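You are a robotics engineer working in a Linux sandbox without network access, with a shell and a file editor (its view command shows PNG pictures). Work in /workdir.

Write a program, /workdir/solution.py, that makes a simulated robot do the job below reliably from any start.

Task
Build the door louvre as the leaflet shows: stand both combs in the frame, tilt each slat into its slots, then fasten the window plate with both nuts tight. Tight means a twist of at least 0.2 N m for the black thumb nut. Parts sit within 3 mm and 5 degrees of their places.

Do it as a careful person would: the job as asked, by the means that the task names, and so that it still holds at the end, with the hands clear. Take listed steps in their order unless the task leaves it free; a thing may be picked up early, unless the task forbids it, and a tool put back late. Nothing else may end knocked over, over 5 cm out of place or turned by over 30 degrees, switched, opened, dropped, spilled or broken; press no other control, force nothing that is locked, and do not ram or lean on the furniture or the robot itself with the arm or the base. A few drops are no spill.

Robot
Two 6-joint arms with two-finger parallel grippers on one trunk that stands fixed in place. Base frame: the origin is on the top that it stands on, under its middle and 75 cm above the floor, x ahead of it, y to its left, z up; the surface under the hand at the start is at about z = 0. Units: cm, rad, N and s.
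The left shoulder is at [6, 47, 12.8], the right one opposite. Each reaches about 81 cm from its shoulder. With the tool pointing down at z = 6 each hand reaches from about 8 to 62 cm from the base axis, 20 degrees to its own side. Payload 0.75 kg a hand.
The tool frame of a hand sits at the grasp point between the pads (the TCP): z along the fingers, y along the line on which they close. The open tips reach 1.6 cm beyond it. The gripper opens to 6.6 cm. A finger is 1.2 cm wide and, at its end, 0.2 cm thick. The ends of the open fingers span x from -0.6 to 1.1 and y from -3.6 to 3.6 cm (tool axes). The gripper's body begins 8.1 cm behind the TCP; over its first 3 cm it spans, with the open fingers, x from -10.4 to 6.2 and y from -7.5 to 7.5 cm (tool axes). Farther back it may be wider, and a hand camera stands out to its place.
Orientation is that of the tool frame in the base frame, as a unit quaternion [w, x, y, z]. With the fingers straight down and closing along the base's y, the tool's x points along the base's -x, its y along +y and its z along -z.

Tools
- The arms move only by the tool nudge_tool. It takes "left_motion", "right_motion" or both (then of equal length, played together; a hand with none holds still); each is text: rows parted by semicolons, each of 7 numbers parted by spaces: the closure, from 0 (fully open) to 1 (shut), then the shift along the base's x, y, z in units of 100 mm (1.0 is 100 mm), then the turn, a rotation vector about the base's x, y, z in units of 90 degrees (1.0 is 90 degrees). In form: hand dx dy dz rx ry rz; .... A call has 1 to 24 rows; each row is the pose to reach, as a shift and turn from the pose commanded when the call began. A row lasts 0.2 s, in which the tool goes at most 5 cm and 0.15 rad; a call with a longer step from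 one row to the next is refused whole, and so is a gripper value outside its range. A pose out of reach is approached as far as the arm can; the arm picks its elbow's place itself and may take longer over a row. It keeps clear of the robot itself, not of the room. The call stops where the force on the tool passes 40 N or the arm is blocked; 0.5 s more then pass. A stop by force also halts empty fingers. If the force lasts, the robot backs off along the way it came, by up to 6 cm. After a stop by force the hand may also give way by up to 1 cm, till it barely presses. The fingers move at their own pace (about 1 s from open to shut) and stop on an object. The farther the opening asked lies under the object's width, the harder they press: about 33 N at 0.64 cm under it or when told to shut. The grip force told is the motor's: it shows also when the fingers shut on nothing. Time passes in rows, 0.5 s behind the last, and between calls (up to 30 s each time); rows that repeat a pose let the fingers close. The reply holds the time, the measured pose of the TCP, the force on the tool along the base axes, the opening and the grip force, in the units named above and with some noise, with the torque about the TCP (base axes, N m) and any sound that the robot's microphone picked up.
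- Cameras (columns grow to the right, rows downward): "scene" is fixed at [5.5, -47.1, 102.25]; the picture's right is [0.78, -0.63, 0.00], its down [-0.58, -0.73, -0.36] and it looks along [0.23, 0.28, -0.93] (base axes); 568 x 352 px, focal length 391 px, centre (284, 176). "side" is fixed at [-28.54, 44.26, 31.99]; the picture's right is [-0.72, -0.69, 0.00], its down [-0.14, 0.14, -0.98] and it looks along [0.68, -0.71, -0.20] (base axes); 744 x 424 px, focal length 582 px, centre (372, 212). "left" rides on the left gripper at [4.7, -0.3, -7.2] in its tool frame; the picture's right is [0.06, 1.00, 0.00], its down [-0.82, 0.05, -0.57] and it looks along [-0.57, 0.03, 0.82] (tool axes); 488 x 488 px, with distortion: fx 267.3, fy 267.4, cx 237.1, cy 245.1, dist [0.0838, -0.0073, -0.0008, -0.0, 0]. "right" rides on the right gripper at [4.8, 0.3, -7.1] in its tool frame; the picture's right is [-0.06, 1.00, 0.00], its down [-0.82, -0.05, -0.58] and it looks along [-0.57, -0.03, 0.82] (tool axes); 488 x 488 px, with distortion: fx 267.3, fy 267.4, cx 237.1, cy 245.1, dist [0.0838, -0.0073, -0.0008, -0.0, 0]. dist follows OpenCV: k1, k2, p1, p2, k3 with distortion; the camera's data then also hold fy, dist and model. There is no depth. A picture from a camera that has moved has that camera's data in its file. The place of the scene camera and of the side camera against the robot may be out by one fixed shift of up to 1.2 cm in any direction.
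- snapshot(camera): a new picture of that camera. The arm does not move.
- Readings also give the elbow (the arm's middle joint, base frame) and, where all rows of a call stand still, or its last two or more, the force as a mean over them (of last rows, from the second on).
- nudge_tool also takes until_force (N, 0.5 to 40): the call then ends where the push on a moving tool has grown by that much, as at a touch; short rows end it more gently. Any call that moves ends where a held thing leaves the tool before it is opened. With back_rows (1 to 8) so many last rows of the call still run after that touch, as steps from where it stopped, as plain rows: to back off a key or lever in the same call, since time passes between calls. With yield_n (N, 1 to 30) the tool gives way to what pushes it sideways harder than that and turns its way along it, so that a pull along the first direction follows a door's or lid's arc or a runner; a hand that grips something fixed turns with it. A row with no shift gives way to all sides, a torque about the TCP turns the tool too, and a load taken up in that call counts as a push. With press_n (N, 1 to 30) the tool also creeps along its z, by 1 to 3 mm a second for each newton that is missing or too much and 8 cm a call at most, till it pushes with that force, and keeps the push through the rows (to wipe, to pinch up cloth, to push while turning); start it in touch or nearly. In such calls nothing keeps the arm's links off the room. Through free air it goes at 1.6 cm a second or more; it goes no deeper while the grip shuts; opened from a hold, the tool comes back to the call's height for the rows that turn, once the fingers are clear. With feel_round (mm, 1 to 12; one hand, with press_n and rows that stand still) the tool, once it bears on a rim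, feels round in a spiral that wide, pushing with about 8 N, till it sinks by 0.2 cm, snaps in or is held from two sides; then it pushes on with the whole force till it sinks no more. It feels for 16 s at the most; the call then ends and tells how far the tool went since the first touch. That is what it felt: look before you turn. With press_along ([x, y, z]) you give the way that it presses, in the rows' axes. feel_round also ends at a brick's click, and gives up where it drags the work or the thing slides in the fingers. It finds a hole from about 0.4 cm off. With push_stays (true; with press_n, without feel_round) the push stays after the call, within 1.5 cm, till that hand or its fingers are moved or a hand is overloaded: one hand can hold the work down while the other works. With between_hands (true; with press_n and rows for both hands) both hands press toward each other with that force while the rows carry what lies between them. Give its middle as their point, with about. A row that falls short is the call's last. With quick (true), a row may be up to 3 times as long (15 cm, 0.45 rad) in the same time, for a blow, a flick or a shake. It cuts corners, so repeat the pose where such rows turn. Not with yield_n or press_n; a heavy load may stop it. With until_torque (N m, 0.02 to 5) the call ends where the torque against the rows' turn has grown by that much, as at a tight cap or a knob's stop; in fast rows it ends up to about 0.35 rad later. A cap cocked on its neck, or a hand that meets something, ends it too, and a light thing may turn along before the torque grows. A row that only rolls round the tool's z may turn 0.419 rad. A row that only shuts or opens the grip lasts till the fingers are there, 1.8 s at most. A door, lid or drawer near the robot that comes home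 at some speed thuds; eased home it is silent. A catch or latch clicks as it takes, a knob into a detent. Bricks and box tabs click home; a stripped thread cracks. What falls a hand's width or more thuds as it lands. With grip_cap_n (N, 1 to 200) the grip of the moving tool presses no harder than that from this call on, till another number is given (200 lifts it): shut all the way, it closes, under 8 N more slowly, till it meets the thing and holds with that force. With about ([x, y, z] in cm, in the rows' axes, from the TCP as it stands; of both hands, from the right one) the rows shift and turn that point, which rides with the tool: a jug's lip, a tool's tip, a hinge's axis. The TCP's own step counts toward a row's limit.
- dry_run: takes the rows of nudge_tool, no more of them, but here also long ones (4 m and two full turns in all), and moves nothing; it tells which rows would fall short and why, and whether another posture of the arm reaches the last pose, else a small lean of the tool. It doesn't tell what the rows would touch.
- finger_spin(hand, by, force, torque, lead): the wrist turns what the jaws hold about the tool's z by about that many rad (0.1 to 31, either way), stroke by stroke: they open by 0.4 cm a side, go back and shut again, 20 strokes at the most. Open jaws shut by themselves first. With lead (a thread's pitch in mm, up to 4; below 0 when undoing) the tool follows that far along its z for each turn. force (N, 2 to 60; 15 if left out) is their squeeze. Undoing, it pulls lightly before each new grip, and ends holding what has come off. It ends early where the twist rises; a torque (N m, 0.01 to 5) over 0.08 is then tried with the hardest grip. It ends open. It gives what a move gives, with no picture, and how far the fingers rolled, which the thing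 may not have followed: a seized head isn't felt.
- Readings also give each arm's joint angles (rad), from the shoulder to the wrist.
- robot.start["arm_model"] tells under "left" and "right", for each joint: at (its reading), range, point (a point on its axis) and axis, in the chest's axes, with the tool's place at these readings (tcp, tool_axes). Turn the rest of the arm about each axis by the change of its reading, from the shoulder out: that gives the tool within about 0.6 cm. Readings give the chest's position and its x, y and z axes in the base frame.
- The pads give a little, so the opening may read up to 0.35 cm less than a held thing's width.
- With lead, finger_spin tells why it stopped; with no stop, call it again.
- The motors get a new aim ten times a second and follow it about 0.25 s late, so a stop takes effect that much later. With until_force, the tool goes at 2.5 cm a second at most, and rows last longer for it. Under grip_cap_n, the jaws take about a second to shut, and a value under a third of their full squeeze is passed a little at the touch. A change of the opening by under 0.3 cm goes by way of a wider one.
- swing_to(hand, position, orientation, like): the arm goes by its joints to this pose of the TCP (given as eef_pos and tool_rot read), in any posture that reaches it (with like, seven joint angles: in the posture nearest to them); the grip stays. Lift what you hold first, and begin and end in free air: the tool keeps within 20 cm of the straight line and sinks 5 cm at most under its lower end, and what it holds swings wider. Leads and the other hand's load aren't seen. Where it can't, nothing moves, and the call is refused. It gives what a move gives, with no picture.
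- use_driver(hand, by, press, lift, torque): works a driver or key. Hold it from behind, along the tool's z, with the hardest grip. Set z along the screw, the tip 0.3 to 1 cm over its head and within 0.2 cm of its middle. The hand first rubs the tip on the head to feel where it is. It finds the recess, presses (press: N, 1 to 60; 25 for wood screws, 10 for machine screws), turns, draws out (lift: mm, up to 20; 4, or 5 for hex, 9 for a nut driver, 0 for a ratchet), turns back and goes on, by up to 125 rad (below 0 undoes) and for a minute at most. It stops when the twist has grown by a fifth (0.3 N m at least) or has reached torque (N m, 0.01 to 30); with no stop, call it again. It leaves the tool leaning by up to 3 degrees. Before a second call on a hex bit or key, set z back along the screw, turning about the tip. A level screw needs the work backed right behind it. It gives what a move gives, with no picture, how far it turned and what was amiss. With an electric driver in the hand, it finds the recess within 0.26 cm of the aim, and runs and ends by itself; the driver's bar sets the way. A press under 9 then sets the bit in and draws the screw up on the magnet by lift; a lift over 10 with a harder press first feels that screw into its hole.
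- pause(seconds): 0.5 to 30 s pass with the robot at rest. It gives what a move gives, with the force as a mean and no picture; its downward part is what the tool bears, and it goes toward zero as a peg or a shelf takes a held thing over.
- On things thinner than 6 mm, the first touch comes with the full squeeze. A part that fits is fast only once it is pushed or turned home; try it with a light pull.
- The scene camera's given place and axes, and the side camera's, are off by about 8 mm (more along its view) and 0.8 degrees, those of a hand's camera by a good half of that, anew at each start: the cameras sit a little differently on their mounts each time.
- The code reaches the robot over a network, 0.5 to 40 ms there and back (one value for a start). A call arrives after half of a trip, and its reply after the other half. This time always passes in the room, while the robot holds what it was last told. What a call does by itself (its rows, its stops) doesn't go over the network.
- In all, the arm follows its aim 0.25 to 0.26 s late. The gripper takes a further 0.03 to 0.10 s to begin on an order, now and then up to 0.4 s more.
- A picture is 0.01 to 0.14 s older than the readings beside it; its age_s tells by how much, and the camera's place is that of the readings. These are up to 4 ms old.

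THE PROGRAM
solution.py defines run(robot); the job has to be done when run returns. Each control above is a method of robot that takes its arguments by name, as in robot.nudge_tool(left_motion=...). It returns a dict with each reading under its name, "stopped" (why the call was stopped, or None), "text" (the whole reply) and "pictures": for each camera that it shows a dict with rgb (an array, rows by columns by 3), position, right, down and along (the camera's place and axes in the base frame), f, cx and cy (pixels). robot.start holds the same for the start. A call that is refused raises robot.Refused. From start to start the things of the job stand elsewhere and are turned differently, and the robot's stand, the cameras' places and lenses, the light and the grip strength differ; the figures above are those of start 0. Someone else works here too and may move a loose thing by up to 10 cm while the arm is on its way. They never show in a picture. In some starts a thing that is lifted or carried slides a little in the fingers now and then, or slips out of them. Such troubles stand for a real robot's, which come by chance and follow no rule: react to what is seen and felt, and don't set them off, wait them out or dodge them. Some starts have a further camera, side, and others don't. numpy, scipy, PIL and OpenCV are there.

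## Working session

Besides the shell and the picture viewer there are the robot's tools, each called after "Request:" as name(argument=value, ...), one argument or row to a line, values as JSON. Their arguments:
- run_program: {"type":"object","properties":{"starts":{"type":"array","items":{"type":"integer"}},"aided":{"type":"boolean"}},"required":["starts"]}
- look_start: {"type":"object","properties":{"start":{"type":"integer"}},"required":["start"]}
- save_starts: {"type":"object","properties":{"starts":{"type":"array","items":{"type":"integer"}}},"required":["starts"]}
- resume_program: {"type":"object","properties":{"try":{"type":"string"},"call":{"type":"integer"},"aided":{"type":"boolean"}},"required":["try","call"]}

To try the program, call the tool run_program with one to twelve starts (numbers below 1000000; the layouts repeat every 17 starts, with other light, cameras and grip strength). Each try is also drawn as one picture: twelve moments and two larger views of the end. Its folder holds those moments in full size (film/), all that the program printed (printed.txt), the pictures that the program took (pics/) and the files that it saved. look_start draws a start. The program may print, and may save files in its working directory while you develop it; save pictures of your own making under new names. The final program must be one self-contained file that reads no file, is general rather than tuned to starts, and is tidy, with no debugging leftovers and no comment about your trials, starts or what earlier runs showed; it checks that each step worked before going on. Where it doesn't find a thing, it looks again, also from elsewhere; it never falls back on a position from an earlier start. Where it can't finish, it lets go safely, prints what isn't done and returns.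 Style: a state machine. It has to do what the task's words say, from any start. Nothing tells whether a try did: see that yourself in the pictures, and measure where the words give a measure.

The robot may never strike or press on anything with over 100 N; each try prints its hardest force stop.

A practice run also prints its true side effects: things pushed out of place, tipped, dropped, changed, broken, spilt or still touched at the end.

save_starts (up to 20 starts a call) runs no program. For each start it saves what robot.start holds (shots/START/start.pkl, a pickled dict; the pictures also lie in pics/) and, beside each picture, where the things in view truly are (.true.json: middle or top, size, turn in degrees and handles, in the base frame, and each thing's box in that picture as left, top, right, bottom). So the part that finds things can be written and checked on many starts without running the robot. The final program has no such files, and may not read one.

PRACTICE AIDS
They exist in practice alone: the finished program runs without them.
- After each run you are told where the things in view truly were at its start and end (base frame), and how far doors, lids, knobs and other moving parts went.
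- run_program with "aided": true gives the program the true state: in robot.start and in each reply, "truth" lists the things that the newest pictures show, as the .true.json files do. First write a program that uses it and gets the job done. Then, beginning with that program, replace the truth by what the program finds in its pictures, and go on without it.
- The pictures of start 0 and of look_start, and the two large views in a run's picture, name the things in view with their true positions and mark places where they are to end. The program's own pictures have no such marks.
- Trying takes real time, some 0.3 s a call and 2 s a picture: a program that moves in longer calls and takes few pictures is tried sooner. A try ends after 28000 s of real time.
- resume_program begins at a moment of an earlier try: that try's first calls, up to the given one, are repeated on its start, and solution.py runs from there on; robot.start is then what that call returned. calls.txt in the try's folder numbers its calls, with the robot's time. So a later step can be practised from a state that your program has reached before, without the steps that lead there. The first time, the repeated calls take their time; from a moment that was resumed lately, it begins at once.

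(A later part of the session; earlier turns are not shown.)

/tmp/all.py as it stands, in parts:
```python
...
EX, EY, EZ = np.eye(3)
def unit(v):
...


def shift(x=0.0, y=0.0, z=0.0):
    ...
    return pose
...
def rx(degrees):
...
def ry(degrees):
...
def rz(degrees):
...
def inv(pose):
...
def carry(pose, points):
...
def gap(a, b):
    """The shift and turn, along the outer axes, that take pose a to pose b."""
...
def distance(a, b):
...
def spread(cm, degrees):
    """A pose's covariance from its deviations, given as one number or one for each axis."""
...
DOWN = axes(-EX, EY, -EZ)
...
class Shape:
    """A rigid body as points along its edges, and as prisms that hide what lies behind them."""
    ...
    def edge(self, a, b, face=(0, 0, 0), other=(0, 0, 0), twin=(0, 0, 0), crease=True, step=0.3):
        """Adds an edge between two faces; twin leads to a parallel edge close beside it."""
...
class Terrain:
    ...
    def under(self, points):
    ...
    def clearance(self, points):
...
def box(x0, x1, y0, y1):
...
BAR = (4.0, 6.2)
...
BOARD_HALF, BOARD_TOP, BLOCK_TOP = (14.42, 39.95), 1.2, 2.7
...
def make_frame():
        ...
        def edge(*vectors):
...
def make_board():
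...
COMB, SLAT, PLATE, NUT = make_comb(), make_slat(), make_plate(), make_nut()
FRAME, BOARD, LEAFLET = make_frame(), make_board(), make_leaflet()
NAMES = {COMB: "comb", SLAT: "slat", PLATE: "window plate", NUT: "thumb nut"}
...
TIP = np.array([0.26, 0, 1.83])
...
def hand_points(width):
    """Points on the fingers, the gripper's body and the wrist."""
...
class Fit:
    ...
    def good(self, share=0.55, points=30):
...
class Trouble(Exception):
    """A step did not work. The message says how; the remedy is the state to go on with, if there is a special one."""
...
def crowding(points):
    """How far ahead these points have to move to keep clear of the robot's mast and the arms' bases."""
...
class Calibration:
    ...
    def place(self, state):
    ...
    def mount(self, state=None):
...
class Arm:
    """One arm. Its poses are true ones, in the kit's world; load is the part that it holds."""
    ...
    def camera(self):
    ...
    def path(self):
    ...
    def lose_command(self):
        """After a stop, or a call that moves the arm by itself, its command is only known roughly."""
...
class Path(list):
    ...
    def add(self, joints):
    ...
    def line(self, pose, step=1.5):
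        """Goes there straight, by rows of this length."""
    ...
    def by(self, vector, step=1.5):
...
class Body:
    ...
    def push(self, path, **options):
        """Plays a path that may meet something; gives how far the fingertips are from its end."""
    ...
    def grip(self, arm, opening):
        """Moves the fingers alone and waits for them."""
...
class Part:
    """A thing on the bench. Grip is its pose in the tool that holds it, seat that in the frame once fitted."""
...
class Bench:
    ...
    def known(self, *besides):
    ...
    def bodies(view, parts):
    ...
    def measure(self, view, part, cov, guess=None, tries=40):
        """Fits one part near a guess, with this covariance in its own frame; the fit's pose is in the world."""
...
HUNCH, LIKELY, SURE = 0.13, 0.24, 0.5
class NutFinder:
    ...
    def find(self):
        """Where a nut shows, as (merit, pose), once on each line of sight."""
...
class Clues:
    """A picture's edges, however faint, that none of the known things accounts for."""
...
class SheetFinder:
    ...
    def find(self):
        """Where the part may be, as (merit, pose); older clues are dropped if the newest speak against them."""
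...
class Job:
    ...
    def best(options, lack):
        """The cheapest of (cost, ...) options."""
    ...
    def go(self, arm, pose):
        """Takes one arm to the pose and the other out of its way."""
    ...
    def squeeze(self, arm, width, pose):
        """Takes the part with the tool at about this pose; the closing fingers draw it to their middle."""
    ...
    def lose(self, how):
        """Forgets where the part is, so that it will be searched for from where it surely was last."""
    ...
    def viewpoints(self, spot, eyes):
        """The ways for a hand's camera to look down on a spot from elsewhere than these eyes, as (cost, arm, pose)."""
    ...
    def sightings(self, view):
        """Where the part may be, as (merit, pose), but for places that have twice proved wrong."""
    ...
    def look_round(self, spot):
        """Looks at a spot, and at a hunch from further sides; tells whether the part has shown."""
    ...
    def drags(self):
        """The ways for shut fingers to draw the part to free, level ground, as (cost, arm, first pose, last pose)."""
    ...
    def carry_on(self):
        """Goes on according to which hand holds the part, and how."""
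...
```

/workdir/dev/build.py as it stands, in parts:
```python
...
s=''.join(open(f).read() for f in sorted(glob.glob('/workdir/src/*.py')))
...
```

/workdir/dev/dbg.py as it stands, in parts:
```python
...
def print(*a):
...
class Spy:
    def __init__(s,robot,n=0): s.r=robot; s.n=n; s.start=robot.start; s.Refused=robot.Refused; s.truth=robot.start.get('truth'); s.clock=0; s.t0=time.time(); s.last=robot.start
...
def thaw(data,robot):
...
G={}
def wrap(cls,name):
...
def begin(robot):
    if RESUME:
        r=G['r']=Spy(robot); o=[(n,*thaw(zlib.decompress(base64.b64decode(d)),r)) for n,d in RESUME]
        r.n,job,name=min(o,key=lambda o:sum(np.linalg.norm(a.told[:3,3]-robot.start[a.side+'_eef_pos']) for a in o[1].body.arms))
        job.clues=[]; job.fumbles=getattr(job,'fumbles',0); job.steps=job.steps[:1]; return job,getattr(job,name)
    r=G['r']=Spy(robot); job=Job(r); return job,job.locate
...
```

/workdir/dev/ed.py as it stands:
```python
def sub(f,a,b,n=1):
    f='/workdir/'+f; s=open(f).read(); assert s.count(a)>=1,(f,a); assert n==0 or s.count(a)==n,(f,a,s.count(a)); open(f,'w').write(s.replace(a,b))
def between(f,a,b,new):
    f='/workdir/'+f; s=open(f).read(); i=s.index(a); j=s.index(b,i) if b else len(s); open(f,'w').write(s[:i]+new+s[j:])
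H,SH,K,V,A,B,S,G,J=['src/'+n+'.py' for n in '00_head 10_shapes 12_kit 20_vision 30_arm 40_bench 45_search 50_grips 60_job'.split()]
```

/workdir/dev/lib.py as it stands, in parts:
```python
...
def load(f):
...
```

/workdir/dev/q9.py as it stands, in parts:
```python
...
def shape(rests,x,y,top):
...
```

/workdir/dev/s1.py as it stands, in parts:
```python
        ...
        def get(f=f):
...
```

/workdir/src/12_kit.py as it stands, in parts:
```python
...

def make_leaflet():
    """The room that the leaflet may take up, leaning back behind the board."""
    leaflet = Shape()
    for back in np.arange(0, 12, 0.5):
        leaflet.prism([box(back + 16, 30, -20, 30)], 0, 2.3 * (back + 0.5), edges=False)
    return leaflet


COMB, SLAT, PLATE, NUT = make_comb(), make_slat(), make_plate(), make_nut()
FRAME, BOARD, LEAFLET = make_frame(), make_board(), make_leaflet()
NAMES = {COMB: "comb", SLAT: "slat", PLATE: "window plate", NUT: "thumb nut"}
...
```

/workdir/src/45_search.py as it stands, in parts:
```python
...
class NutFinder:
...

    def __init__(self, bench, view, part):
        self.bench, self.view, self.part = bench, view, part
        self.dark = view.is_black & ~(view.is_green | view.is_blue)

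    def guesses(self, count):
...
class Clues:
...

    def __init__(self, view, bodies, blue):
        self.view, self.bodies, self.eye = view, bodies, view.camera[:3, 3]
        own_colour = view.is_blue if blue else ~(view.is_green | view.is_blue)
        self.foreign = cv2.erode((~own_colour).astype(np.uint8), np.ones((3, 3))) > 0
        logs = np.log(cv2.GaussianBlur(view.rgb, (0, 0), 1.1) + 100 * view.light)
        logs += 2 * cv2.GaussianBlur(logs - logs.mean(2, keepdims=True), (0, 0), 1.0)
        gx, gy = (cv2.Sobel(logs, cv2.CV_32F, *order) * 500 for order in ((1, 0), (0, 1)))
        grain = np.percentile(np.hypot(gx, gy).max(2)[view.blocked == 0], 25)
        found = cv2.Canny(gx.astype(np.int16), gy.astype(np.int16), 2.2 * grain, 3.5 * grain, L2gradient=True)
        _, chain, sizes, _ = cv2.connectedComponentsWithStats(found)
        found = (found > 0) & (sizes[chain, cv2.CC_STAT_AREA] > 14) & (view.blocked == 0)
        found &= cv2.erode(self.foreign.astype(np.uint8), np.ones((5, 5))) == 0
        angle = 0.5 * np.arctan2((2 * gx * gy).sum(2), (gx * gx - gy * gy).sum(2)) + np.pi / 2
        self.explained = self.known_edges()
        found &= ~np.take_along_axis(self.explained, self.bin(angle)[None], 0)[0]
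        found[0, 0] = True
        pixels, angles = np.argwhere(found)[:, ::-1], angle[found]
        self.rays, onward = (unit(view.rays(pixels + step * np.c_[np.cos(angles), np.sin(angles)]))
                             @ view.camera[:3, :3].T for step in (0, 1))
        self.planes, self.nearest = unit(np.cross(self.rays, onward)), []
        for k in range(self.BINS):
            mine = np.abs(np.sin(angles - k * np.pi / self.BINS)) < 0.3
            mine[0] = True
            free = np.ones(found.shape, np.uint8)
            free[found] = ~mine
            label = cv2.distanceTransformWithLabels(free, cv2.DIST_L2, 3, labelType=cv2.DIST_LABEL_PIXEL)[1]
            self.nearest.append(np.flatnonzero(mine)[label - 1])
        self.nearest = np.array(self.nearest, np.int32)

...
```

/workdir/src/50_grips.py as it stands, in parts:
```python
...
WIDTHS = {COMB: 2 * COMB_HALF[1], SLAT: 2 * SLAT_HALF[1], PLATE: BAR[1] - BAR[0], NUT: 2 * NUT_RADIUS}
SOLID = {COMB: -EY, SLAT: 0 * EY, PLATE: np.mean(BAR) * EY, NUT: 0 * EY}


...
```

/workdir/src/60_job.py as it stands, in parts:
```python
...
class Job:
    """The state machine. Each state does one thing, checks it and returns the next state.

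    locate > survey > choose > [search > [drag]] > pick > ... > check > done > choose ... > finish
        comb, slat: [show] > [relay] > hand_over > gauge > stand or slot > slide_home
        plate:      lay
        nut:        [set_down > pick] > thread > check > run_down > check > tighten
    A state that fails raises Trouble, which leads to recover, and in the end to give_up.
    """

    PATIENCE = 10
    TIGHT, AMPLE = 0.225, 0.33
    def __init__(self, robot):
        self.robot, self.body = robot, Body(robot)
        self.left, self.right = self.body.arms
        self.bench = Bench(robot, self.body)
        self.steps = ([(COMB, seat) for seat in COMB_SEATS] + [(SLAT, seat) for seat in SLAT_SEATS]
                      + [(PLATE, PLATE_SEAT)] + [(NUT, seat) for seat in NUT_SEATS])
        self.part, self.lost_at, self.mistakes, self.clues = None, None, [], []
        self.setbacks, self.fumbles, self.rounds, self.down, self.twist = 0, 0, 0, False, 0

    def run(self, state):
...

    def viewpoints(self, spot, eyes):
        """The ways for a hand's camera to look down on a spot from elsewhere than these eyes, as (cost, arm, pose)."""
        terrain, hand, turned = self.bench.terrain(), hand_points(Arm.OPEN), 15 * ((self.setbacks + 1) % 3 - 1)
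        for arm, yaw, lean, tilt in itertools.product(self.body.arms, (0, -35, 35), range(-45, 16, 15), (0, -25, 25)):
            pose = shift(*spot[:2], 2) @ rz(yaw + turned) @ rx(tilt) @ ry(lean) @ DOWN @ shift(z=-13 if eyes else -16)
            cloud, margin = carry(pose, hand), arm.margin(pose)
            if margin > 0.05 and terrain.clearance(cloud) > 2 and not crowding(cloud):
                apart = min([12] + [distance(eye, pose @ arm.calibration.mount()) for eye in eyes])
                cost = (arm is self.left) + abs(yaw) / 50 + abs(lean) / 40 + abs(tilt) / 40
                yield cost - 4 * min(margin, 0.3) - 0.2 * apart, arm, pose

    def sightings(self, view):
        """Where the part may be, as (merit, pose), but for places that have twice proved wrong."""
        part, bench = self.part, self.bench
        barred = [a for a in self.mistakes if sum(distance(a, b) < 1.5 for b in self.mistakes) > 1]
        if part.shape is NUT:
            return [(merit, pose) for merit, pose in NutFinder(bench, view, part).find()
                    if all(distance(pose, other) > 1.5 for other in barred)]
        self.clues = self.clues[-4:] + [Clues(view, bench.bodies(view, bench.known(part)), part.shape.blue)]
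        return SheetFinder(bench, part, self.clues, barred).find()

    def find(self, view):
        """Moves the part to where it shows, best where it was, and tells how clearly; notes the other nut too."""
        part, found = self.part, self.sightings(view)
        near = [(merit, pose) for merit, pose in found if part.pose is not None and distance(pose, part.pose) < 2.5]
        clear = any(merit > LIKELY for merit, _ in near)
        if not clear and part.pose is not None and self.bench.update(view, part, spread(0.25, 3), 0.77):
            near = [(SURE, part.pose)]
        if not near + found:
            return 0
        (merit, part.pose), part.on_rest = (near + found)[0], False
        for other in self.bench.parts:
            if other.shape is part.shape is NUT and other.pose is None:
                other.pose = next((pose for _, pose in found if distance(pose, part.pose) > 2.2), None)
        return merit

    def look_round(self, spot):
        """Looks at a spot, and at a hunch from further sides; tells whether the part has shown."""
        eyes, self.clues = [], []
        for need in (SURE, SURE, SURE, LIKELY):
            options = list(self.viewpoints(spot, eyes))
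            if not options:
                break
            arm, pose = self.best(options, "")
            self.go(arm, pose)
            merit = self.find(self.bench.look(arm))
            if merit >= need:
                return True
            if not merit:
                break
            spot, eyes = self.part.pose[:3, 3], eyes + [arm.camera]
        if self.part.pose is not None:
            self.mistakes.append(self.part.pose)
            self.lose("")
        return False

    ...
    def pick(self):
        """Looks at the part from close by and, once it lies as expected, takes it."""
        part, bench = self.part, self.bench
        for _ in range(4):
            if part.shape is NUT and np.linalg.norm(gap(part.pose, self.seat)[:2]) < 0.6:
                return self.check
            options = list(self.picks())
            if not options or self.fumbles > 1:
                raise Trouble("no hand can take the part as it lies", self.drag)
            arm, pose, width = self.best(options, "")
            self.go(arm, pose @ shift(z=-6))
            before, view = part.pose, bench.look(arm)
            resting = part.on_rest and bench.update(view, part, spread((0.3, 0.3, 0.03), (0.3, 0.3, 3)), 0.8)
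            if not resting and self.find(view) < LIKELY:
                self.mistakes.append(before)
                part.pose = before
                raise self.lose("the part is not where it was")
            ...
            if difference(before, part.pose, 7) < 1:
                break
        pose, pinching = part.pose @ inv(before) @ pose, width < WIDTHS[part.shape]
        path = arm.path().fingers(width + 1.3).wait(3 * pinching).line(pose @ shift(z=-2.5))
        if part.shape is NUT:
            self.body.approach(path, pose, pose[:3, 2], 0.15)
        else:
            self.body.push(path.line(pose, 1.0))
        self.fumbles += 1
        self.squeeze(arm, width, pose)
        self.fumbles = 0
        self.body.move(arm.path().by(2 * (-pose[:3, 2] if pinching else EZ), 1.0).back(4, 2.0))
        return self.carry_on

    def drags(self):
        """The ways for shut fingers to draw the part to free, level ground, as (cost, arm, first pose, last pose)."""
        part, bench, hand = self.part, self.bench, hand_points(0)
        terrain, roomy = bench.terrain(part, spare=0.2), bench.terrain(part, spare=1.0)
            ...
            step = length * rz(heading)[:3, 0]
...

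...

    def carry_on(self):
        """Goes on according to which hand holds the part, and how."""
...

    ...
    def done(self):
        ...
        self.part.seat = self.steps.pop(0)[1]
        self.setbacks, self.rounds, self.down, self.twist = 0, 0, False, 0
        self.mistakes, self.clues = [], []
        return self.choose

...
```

View /workdir/v/a.png

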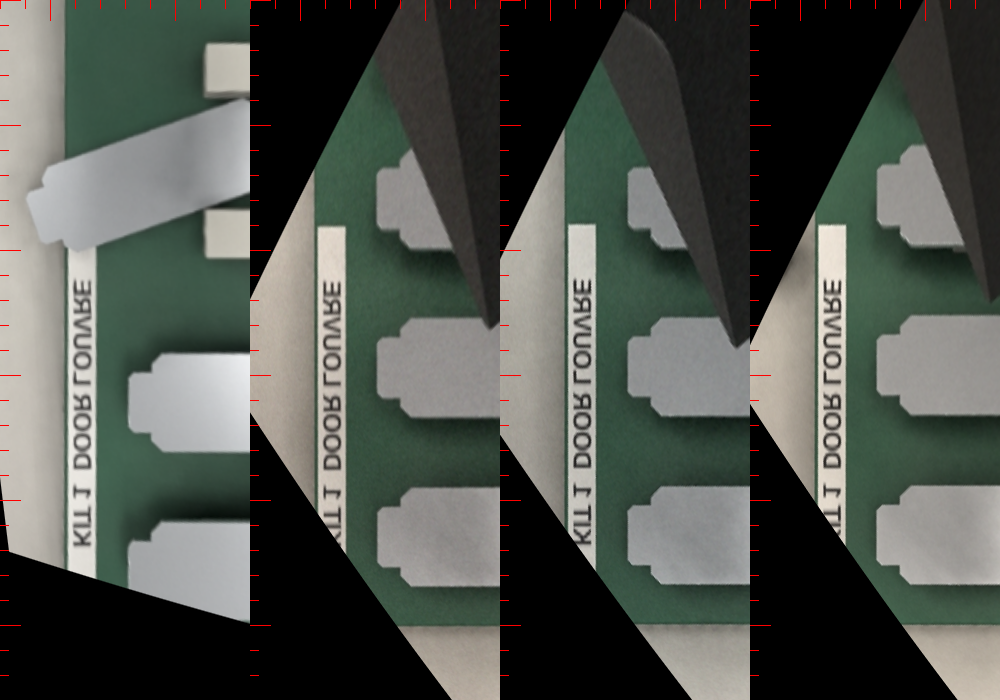

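```bash
cd /workdir/dev; cat > /tmp/e.py <<'EOF'
from ed import *
sub(K,'''def make_leaflet():''','''def make_marks():
    """The board's label and its foot: edges that are of no use to a fit, but belong to no loose part."""
    marks, (x, y) = Shape(), BOARD_HALF
    for loop, z in ((box(-14.28, -13.17, 24, 39), BOARD_TOP), (box(-x, x, -y, y), 0)):
        for a, b in zip(loop, loop[1:] + loop[:1]):
            marks.edge([*a, z], [*b, z], EZ, EZ, step=1.0)
    return marks


def make_leaflet():''')
sub(K,'''FRAME, BOARD, LEAFLET = make_frame(), make_board(), make_leaflet()''','''FRAME, BOARD, MARKS, LEAFLET = make_frame(), make_board(), make_marks(), make_leaflet()''')
sub(S,'''    def __init__(self, view, bodies, blue):
        self.view, self.bodies, self.eye = view, bodies, view.camera[:3, 3]
        own_colour = view.is_blue if blue else''','''    def __init__(self, bench, view, part):
        self.view, self.eye = view, view.camera[:3, 3]
        self.bodies = bench.bodies(view, [*bench.known(part), Part(MARKS, bench.board.pose)])
        own_colour = view.is_blue if part.shape.blue else''')
sub(J,'''[Clues(view, bench.bodies(view, bench.known(part)), part.shape.blue)]''','''[Clues(bench, view, part)]''')
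sub(G,'''SOLID = {COMB: -EY, SLAT: 0 * EY, PLATE: np.mean(BAR) * EY, NUT: 0 * EY}
''','')
between(J,'''    def viewpoints(self, spot, eyes):''','''    def sightings(''','''    def viewpoints(self, spot, eyes):
        """The ways to look down on a spot, as (cost, arm, pose); after other eyes, from afresh and at the part's face."""
        terrain, hand, turned = self.bench.terrain(), hand_points(Arm.OPEN), 15 * ((self.setbacks + 1) % 3 - 1)
        for arm, yaw, lean, tilt in itertools.product(self.body.arms, (0, -35, 35), range(-45, 16, 15), (0, -25, 25)):
            pose = shift(*spot[:2], 2) @ rz(yaw + turned) @ rx(tilt) @ ry(lean) @ DOWN @ shift(z=-13 if eyes else -16)
            cloud, margin, eye = carry(pose, hand), arm.margin(pose), pose @ arm.calibration.mount()
            cost = (arm is self.left) + abs(yaw) / 50 + abs(lean) / 40 + abs(tilt) / 40 - 4 * min(margin, 0.3)
            if eyes:
                facing = abs(unit((inv(self.part.pose) @ eye)[:3, 3])[2])
                cost -= 0.2 * min(12, *(distance(eye, other) for other in eyes)) + 4 * min(facing, 0.5)
            if margin > 0.05 and terrain.clearance(cloud) > 2 and not crowding(cloud):
                yield cost, arm, pose

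''')
between(J,'''    def find(self, view):''','''    def look_round(''','''    def find(self, view):
        """Moves the part to where it shows, best where it was, and tells how clearly; notes the other nut too."""
        part, found = self.part, self.sightings(view)

        def near(pose):
            return part.pose is not None and distance(pose, part.pose) < 2.5

        if part.pose is not None and not any(near(pose) and merit > LIKELY for merit, pose in found):
            fit = self.bench.measure(view, part, spread(0.25, 3), tries=120)
            found += [(LIKELY, fit.pose)] if fit.good(0.77, 25) else []
        if not found:
            return 0
        merit, part.pose = max(found, key=lambda sighting: sighting[0] + 0.3 * near(sighting[1]))
        part.on_rest = False
        for other in self.bench.parts:
            if other.shape is part.shape is NUT and other.pose is None:
                other.pose = next((pose for _, pose in found if distance(pose, part.pose) > 2.2), None)
        return merit

''')
sub(J,'''            if not options or self.fumbles > 1:
                raise Trouble("no hand can take the part as it lies", self.drag)''','''            if not options or sum(distance(part.pose, fumble) < 0.5 for fumble in self.fumbles) > 1:
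                raise Trouble("no hand can take the part as it lies", self.shove)''')
sub(J,'''        self.fumbles += 1
        self.squeeze(arm, width, pose)
        self.fumbles = 0
''','''        self.fumbles.append(part.pose)
        self.squeeze(arm, width, pose)
        self.fumbles.pop()
''')
between(J,'''    def drags(self):''','''    def carry_on(self):''','''    def shoves(self):
        """The ways for shut fingers to push the part to free, level ground, as (cost, arm, first pose, last pose)."""
        part, bench, hand = self.part, self.bench, hand_points(0)
        terrain, roomy = bench.terrain(part, spare=0.2), bench.terrain(part, spare=1.0)
        points, middle = carry(part.pose, part.shape.table[:, :3]), part.pose[:3, 3]
        for heading, length in itertools.product(range(0, 360, 15), (3, 5, 7)):
            way, (ahead, aside, _) = rz(heading)[:3, 0], carry(rz(-heading), points - middle).T
            rear = ahead[np.abs(aside) < 0.5].min()
            top = points[(np.abs(aside) < 0.5) & (ahead < rear + 0.5), 2].max()
            track = middle + np.linspace(rear - 1.3, rear + length, 12)[:, None] * way
            track[:, 2] = max(top - 0.6, terrain.under(track).max() - 0.3)
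            barrier = -terrain.clearance(points + np.linspace(0, length * way, 8)[1:, None]).min()
            cost = np.ptp(roomy.under(points + length * way)) + 2 * max(barrier, 0.2) + 0.05 * length
            cost += 0.02 * np.linalg.norm(track[-1] - bench.board.pose[:3, 3]) - track[0, 2] + top * 1.0
            for arm, yaw in itertools.product(self.body.arms, (0, -60, 60)) if track[0, 2] < top - 0.3 else ():
                poses = [shift(*point) @ rz(yaw) @ DOWN @ shift(*-TIP) for point in track]
                clouds, margin = np.array([carry(pose, hand) for pose in poses]), arm.margin(poses[0], poses[-1])
                if margin > 0.05 and terrain.clearance(clouds).min() > -0.45 and not crowding(clouds).any():
                    yield cost - min(margin, 0.3) + abs(yaw) / 600, arm, poses[0], poses[-1]

    def shove(self):
        """Pushes a part that cannot be taken as it lies to a better place."""
        options, self.fumbles = list(self.shoves()), []
        self.mistakes.append(self.part.pose)
        if options:
            arm, first, last = self.best(options, "")
            self.go(arm, shift(z=5) @ first)
            self.body.grip(arm, 0)
            self.body.push(arm.path().line(first, 0.7).line(last, 0.5), until_force=20)
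            self.body.push(arm.path().by(5 * EZ))
            self.lost_at = self.part.pose[:3, 3] + gap(first, last)[:3]
        self.lose("")
        return self.search

''')
sub(J,' - track[0, 2] + top * 1.0','')
sub(J,'''        self.part, self.lost_at, self.mistakes, self.clues = None, None, [], []
        self.setbacks, self.fumbles, self.rounds, self.down, self.twist = 0, 0, 0, False, 0
''','''        self.part, self.lost_at = None, None
        self.start_afresh()

    def start_afresh(self):
        """Mistakes are places where the part was not, fumbles places where the fingers missed it."""
        self.mistakes, self.fumbles, self.clues = [], [], []
        self.setbacks, self.rounds, self.down, self.twist = 0, 0, False, 0
''')
sub(J,'''        self.setbacks, self.rounds, self.down, self.twist = 0, 0, False, 0
        self.mistakes, self.clues = [], []
        return self.choose''','''        self.start_afresh()
        return self.choose''')
sub(J,'[search > [drag]]','[search > [shove]]')
sub(J,'''after other eyes, from afresh and at the part's face."""''','''at a hunch, away from these eyes and facing it."""''')
sub('dev/build.py',"'drags'","'shoves'")
sub('dev/dbg.py',"job.fumbles=getattr(job,'fumbles',0)","job.fumbles=[]")
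EOF
PYTHONPATH=. python3 /tmp/e.py; awk 'length>120' ../src/*.py
cat > inj.py <<'EOF'
P_DROP={COMB:.5,SLAT:.5,PLATE:.8,NUT:.7}
def rng(): return G.setdefault('rng',np.random.default_rng(int(abs(G['r'].start['left_eef_pos'][0])*100+abs(G['r'].start['right_eef_pos'][1])*1e4)))
@wrap(Job,'squeeze')
def _(old,s,arm,width,pose):
    old(s,arm,width,pose)
    key=len(s.steps); first=G['state']=='pick'
    G['drop']=None
    if key not in G.setdefault('dropped',set()) and G['state'] in('pick','hand_over') and rng().random()<(P_DROP[s.part.shape] if first else .02):
        G['drop']=dict(arm=arm,key=key,skip=1 if first else 0,part=rng().uniform(.02,.9)**1.5,name=NAMES[s.part.shape],state=G['state'])
@wrap(Job,'picks')
def _(old,s):
    if G.pop('force',0): print('INJECT shove'); return []
    return old(s)
@wrap(Body,'play')
def _(old,s,*paths,**o):
    d=G.get('drop'); mine=[p for p in paths if d and p.arm is d['arm'] and len(p)]
    if not mine or not d['arm'].load or (d['state']=='hand_over' and G['state'] not in('stand','slot')): return old(s,*paths,**o)
    if d['skip']: d['skip']-=1; return old(s,*paths,**o)
    G['drop']=None; G['dropped'].add(d['key']); p=mine[0]; arm=p.arm; k=int(len(p)*d['part']); w=min(arm.width+1.2,6.6)
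    for q in paths: del q[k+2:]
    p[k:]=[(j,w) for j,_ in p[k:]]
    old(s,*paths,**o); s.grip(arm,w); s.grip(arm,0)
    K=shift(36.2,-24.5)@inv(G['job'].bench.board.pose); G['force']=rng().random()<.12
    print('INJECT',d['name'],arm.side,d['state'],'at',np.round(carry(K,arm.load.pose[:3,3]),1),'w',arm.width)
    for q in paths: q.arm.lose_command()
    return None
_begin=begin
def begin(robot):
    job,state=_begin(robot); G['job']=job; return job,state
EOF
cat > q17.py <<'EOF'
from s1 import *
for f in sys.argv[1:]:
    job,_=thaw('/workdir/runs/'+f+'.pkl'); job.fumbles=[]; job.clues=[]; K=shift(36.2,-24.5)@inv(job.bench.board.pose); t=time.time()
    o=sorted(job.shoves(),key=lambda o:o[0]); print(f,carry(K,job.part.pose[:3,3]),len(o),'%.1fs'%(time.time()-t))
    for c,a,p,q in o[:12:3]: print('  %.2f'%c,a.side,carry(K@p,TIP),carry(K@q,TIP))
    t=time.time(); o=sorted(job.viewpoints(job.part.pose[:3,3],[job.right.camera]),key=lambda o:o[0]); print(len(o),'%.1fs'%(time.time()-t),[carry(K,(p@a.calibration.mount())[:3,3]) for c,a,p in o[:2]])
EOF
python3 q17.py 026_start71/s234 026_start71/s254 023_start76/s112 024_start75/s080 025_start74/s180 027_start77/s198
```

```text
026_start71/s234 [26.04 -2.19  2.25] 302 0.5s
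  2.02 right [32.52 -3.89  2.25] [26.43 -2.29  2.25]
  2.12 right [32.52 -3.89  2.25] [26.43 -2.29  2.25]
  2.13 left [31.94 -2.16  2.53] [25.64 -2.19  2.53]
  2.14 right [32.52 -3.89  2.25] [24.49 -1.78  2.25]
39 0.1s [array([21.31, -2.97, 21.76]), array([16.53, -4.28, 19.85])]
026_start71/s254 [25.62 -2.51  1.3 ] 248 0.4s
  4.57 right [32.1  -4.21  0.88] [26.01 -2.61  0.88]
  4.61 right [26.42  0.53  0.88] [24.31 -7.5   0.88]
  4.68 left [31.58 -2.48  0.88] [25.28 -2.51  0.88]
  4.68 right [31.58 -2.48  0.88] [25.28 -2.51  0.88]
39 0.1s [array([16.11, -4.59, 19.85]), array([ 18.11, -11.91,  18.39])]
023_start76/s112 [21.22 -2.63  1.02] 146 0.4s
  0.80 left [24.16 -2.66  1.36] [19.86 -2.61  1.36]
  0.80 right [24.14 -4.35  1.35] [20.44 -2.16  1.35]
  0.87 left [23.97  2.01  1.39] [20.76 -3.41  1.39]
  0.90 right [24.16 -2.66  1.36] [19.86 -2.61  1.36]
37 0.1s [array([ 18.02, -12.05,  20.93]), array([ 23.45, -10.96,  21.57])]
024_start75/s080 [ 36.16 -22.2    3.82] 210 0.6s
  2.08 right [ 37.85 -23.91   5.33] [ 34.82 -20.85   5.33]
  3.78 right [ 37.88 -25.22   5.42] [ 35.75 -21.48   5.42]
  4.18 right [ 36.14 -26.16   5.41] [ 36.16 -21.86   5.41]
  4.21 right [ 37.84 -23.19   5.42] [ 34.13 -21.02   5.42]
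43 0.1s [array([ 22.8 , -25.13,  16.79]), array([ 26.95, -24.04,  19.82])]
025_start74/s180 [ 28.48 -11.44   3.04] 210 0.6s
  0.52 right [ 28.46 -10.01   4.24] [ 28.53 -14.31   4.24]
  0.56 right [ 29.78 -10.09   4.24] [ 26.8  -13.19   4.24]
  0.59 right [ 28.46 -10.01   4.24] [ 28.57 -16.31   4.24]
  0.61 right [ 29.86 -12.77   4.24] [26.76 -9.78  4.24]
46 0.1s [array([ 26.47, -20.28,  20.54]), array([21.78, -3.9 , 20.01])]
027_start77/s198 [ 25.45 -11.77   3.41] 216 0.6s
  0.55 right [ 24.63 -10.34   4.66] [ 26.76 -14.07   4.66]
  0.56 right [ 23.44 -10.59   4.53] [ 27.15 -12.77   4.53]
  0.59 right [ 23.42 -12.92   4.53] [ 27.16 -10.8    4.53]
  0.62 right [ 25.06 -10.28   4.68] [ 26.65 -16.37   4.68]
51 0.1s [array([ 22.92, -21.14,  20.74]), array([ 28.28, -19.98,  21.24])]
```

```bash
cd /workdir/dev; python3 build.py dbg.py inj.py; grep "^STATES" ../solution.py; cp -r ../src /tmp/src_028
```

```text
2386 lines
STATES=['locate', 'survey', 'choose', 'search', 'pick', 'shove', 'carry_on', 'set_down', 'relay', 'hand_over', 'show', 'gauge', 'stand', 'slot', 'slide_home', 'repinch', 'lay', 'thread', 'run_down', 'tighten', 'check', 'done', 'recover', 'give_up', 'finish']
```

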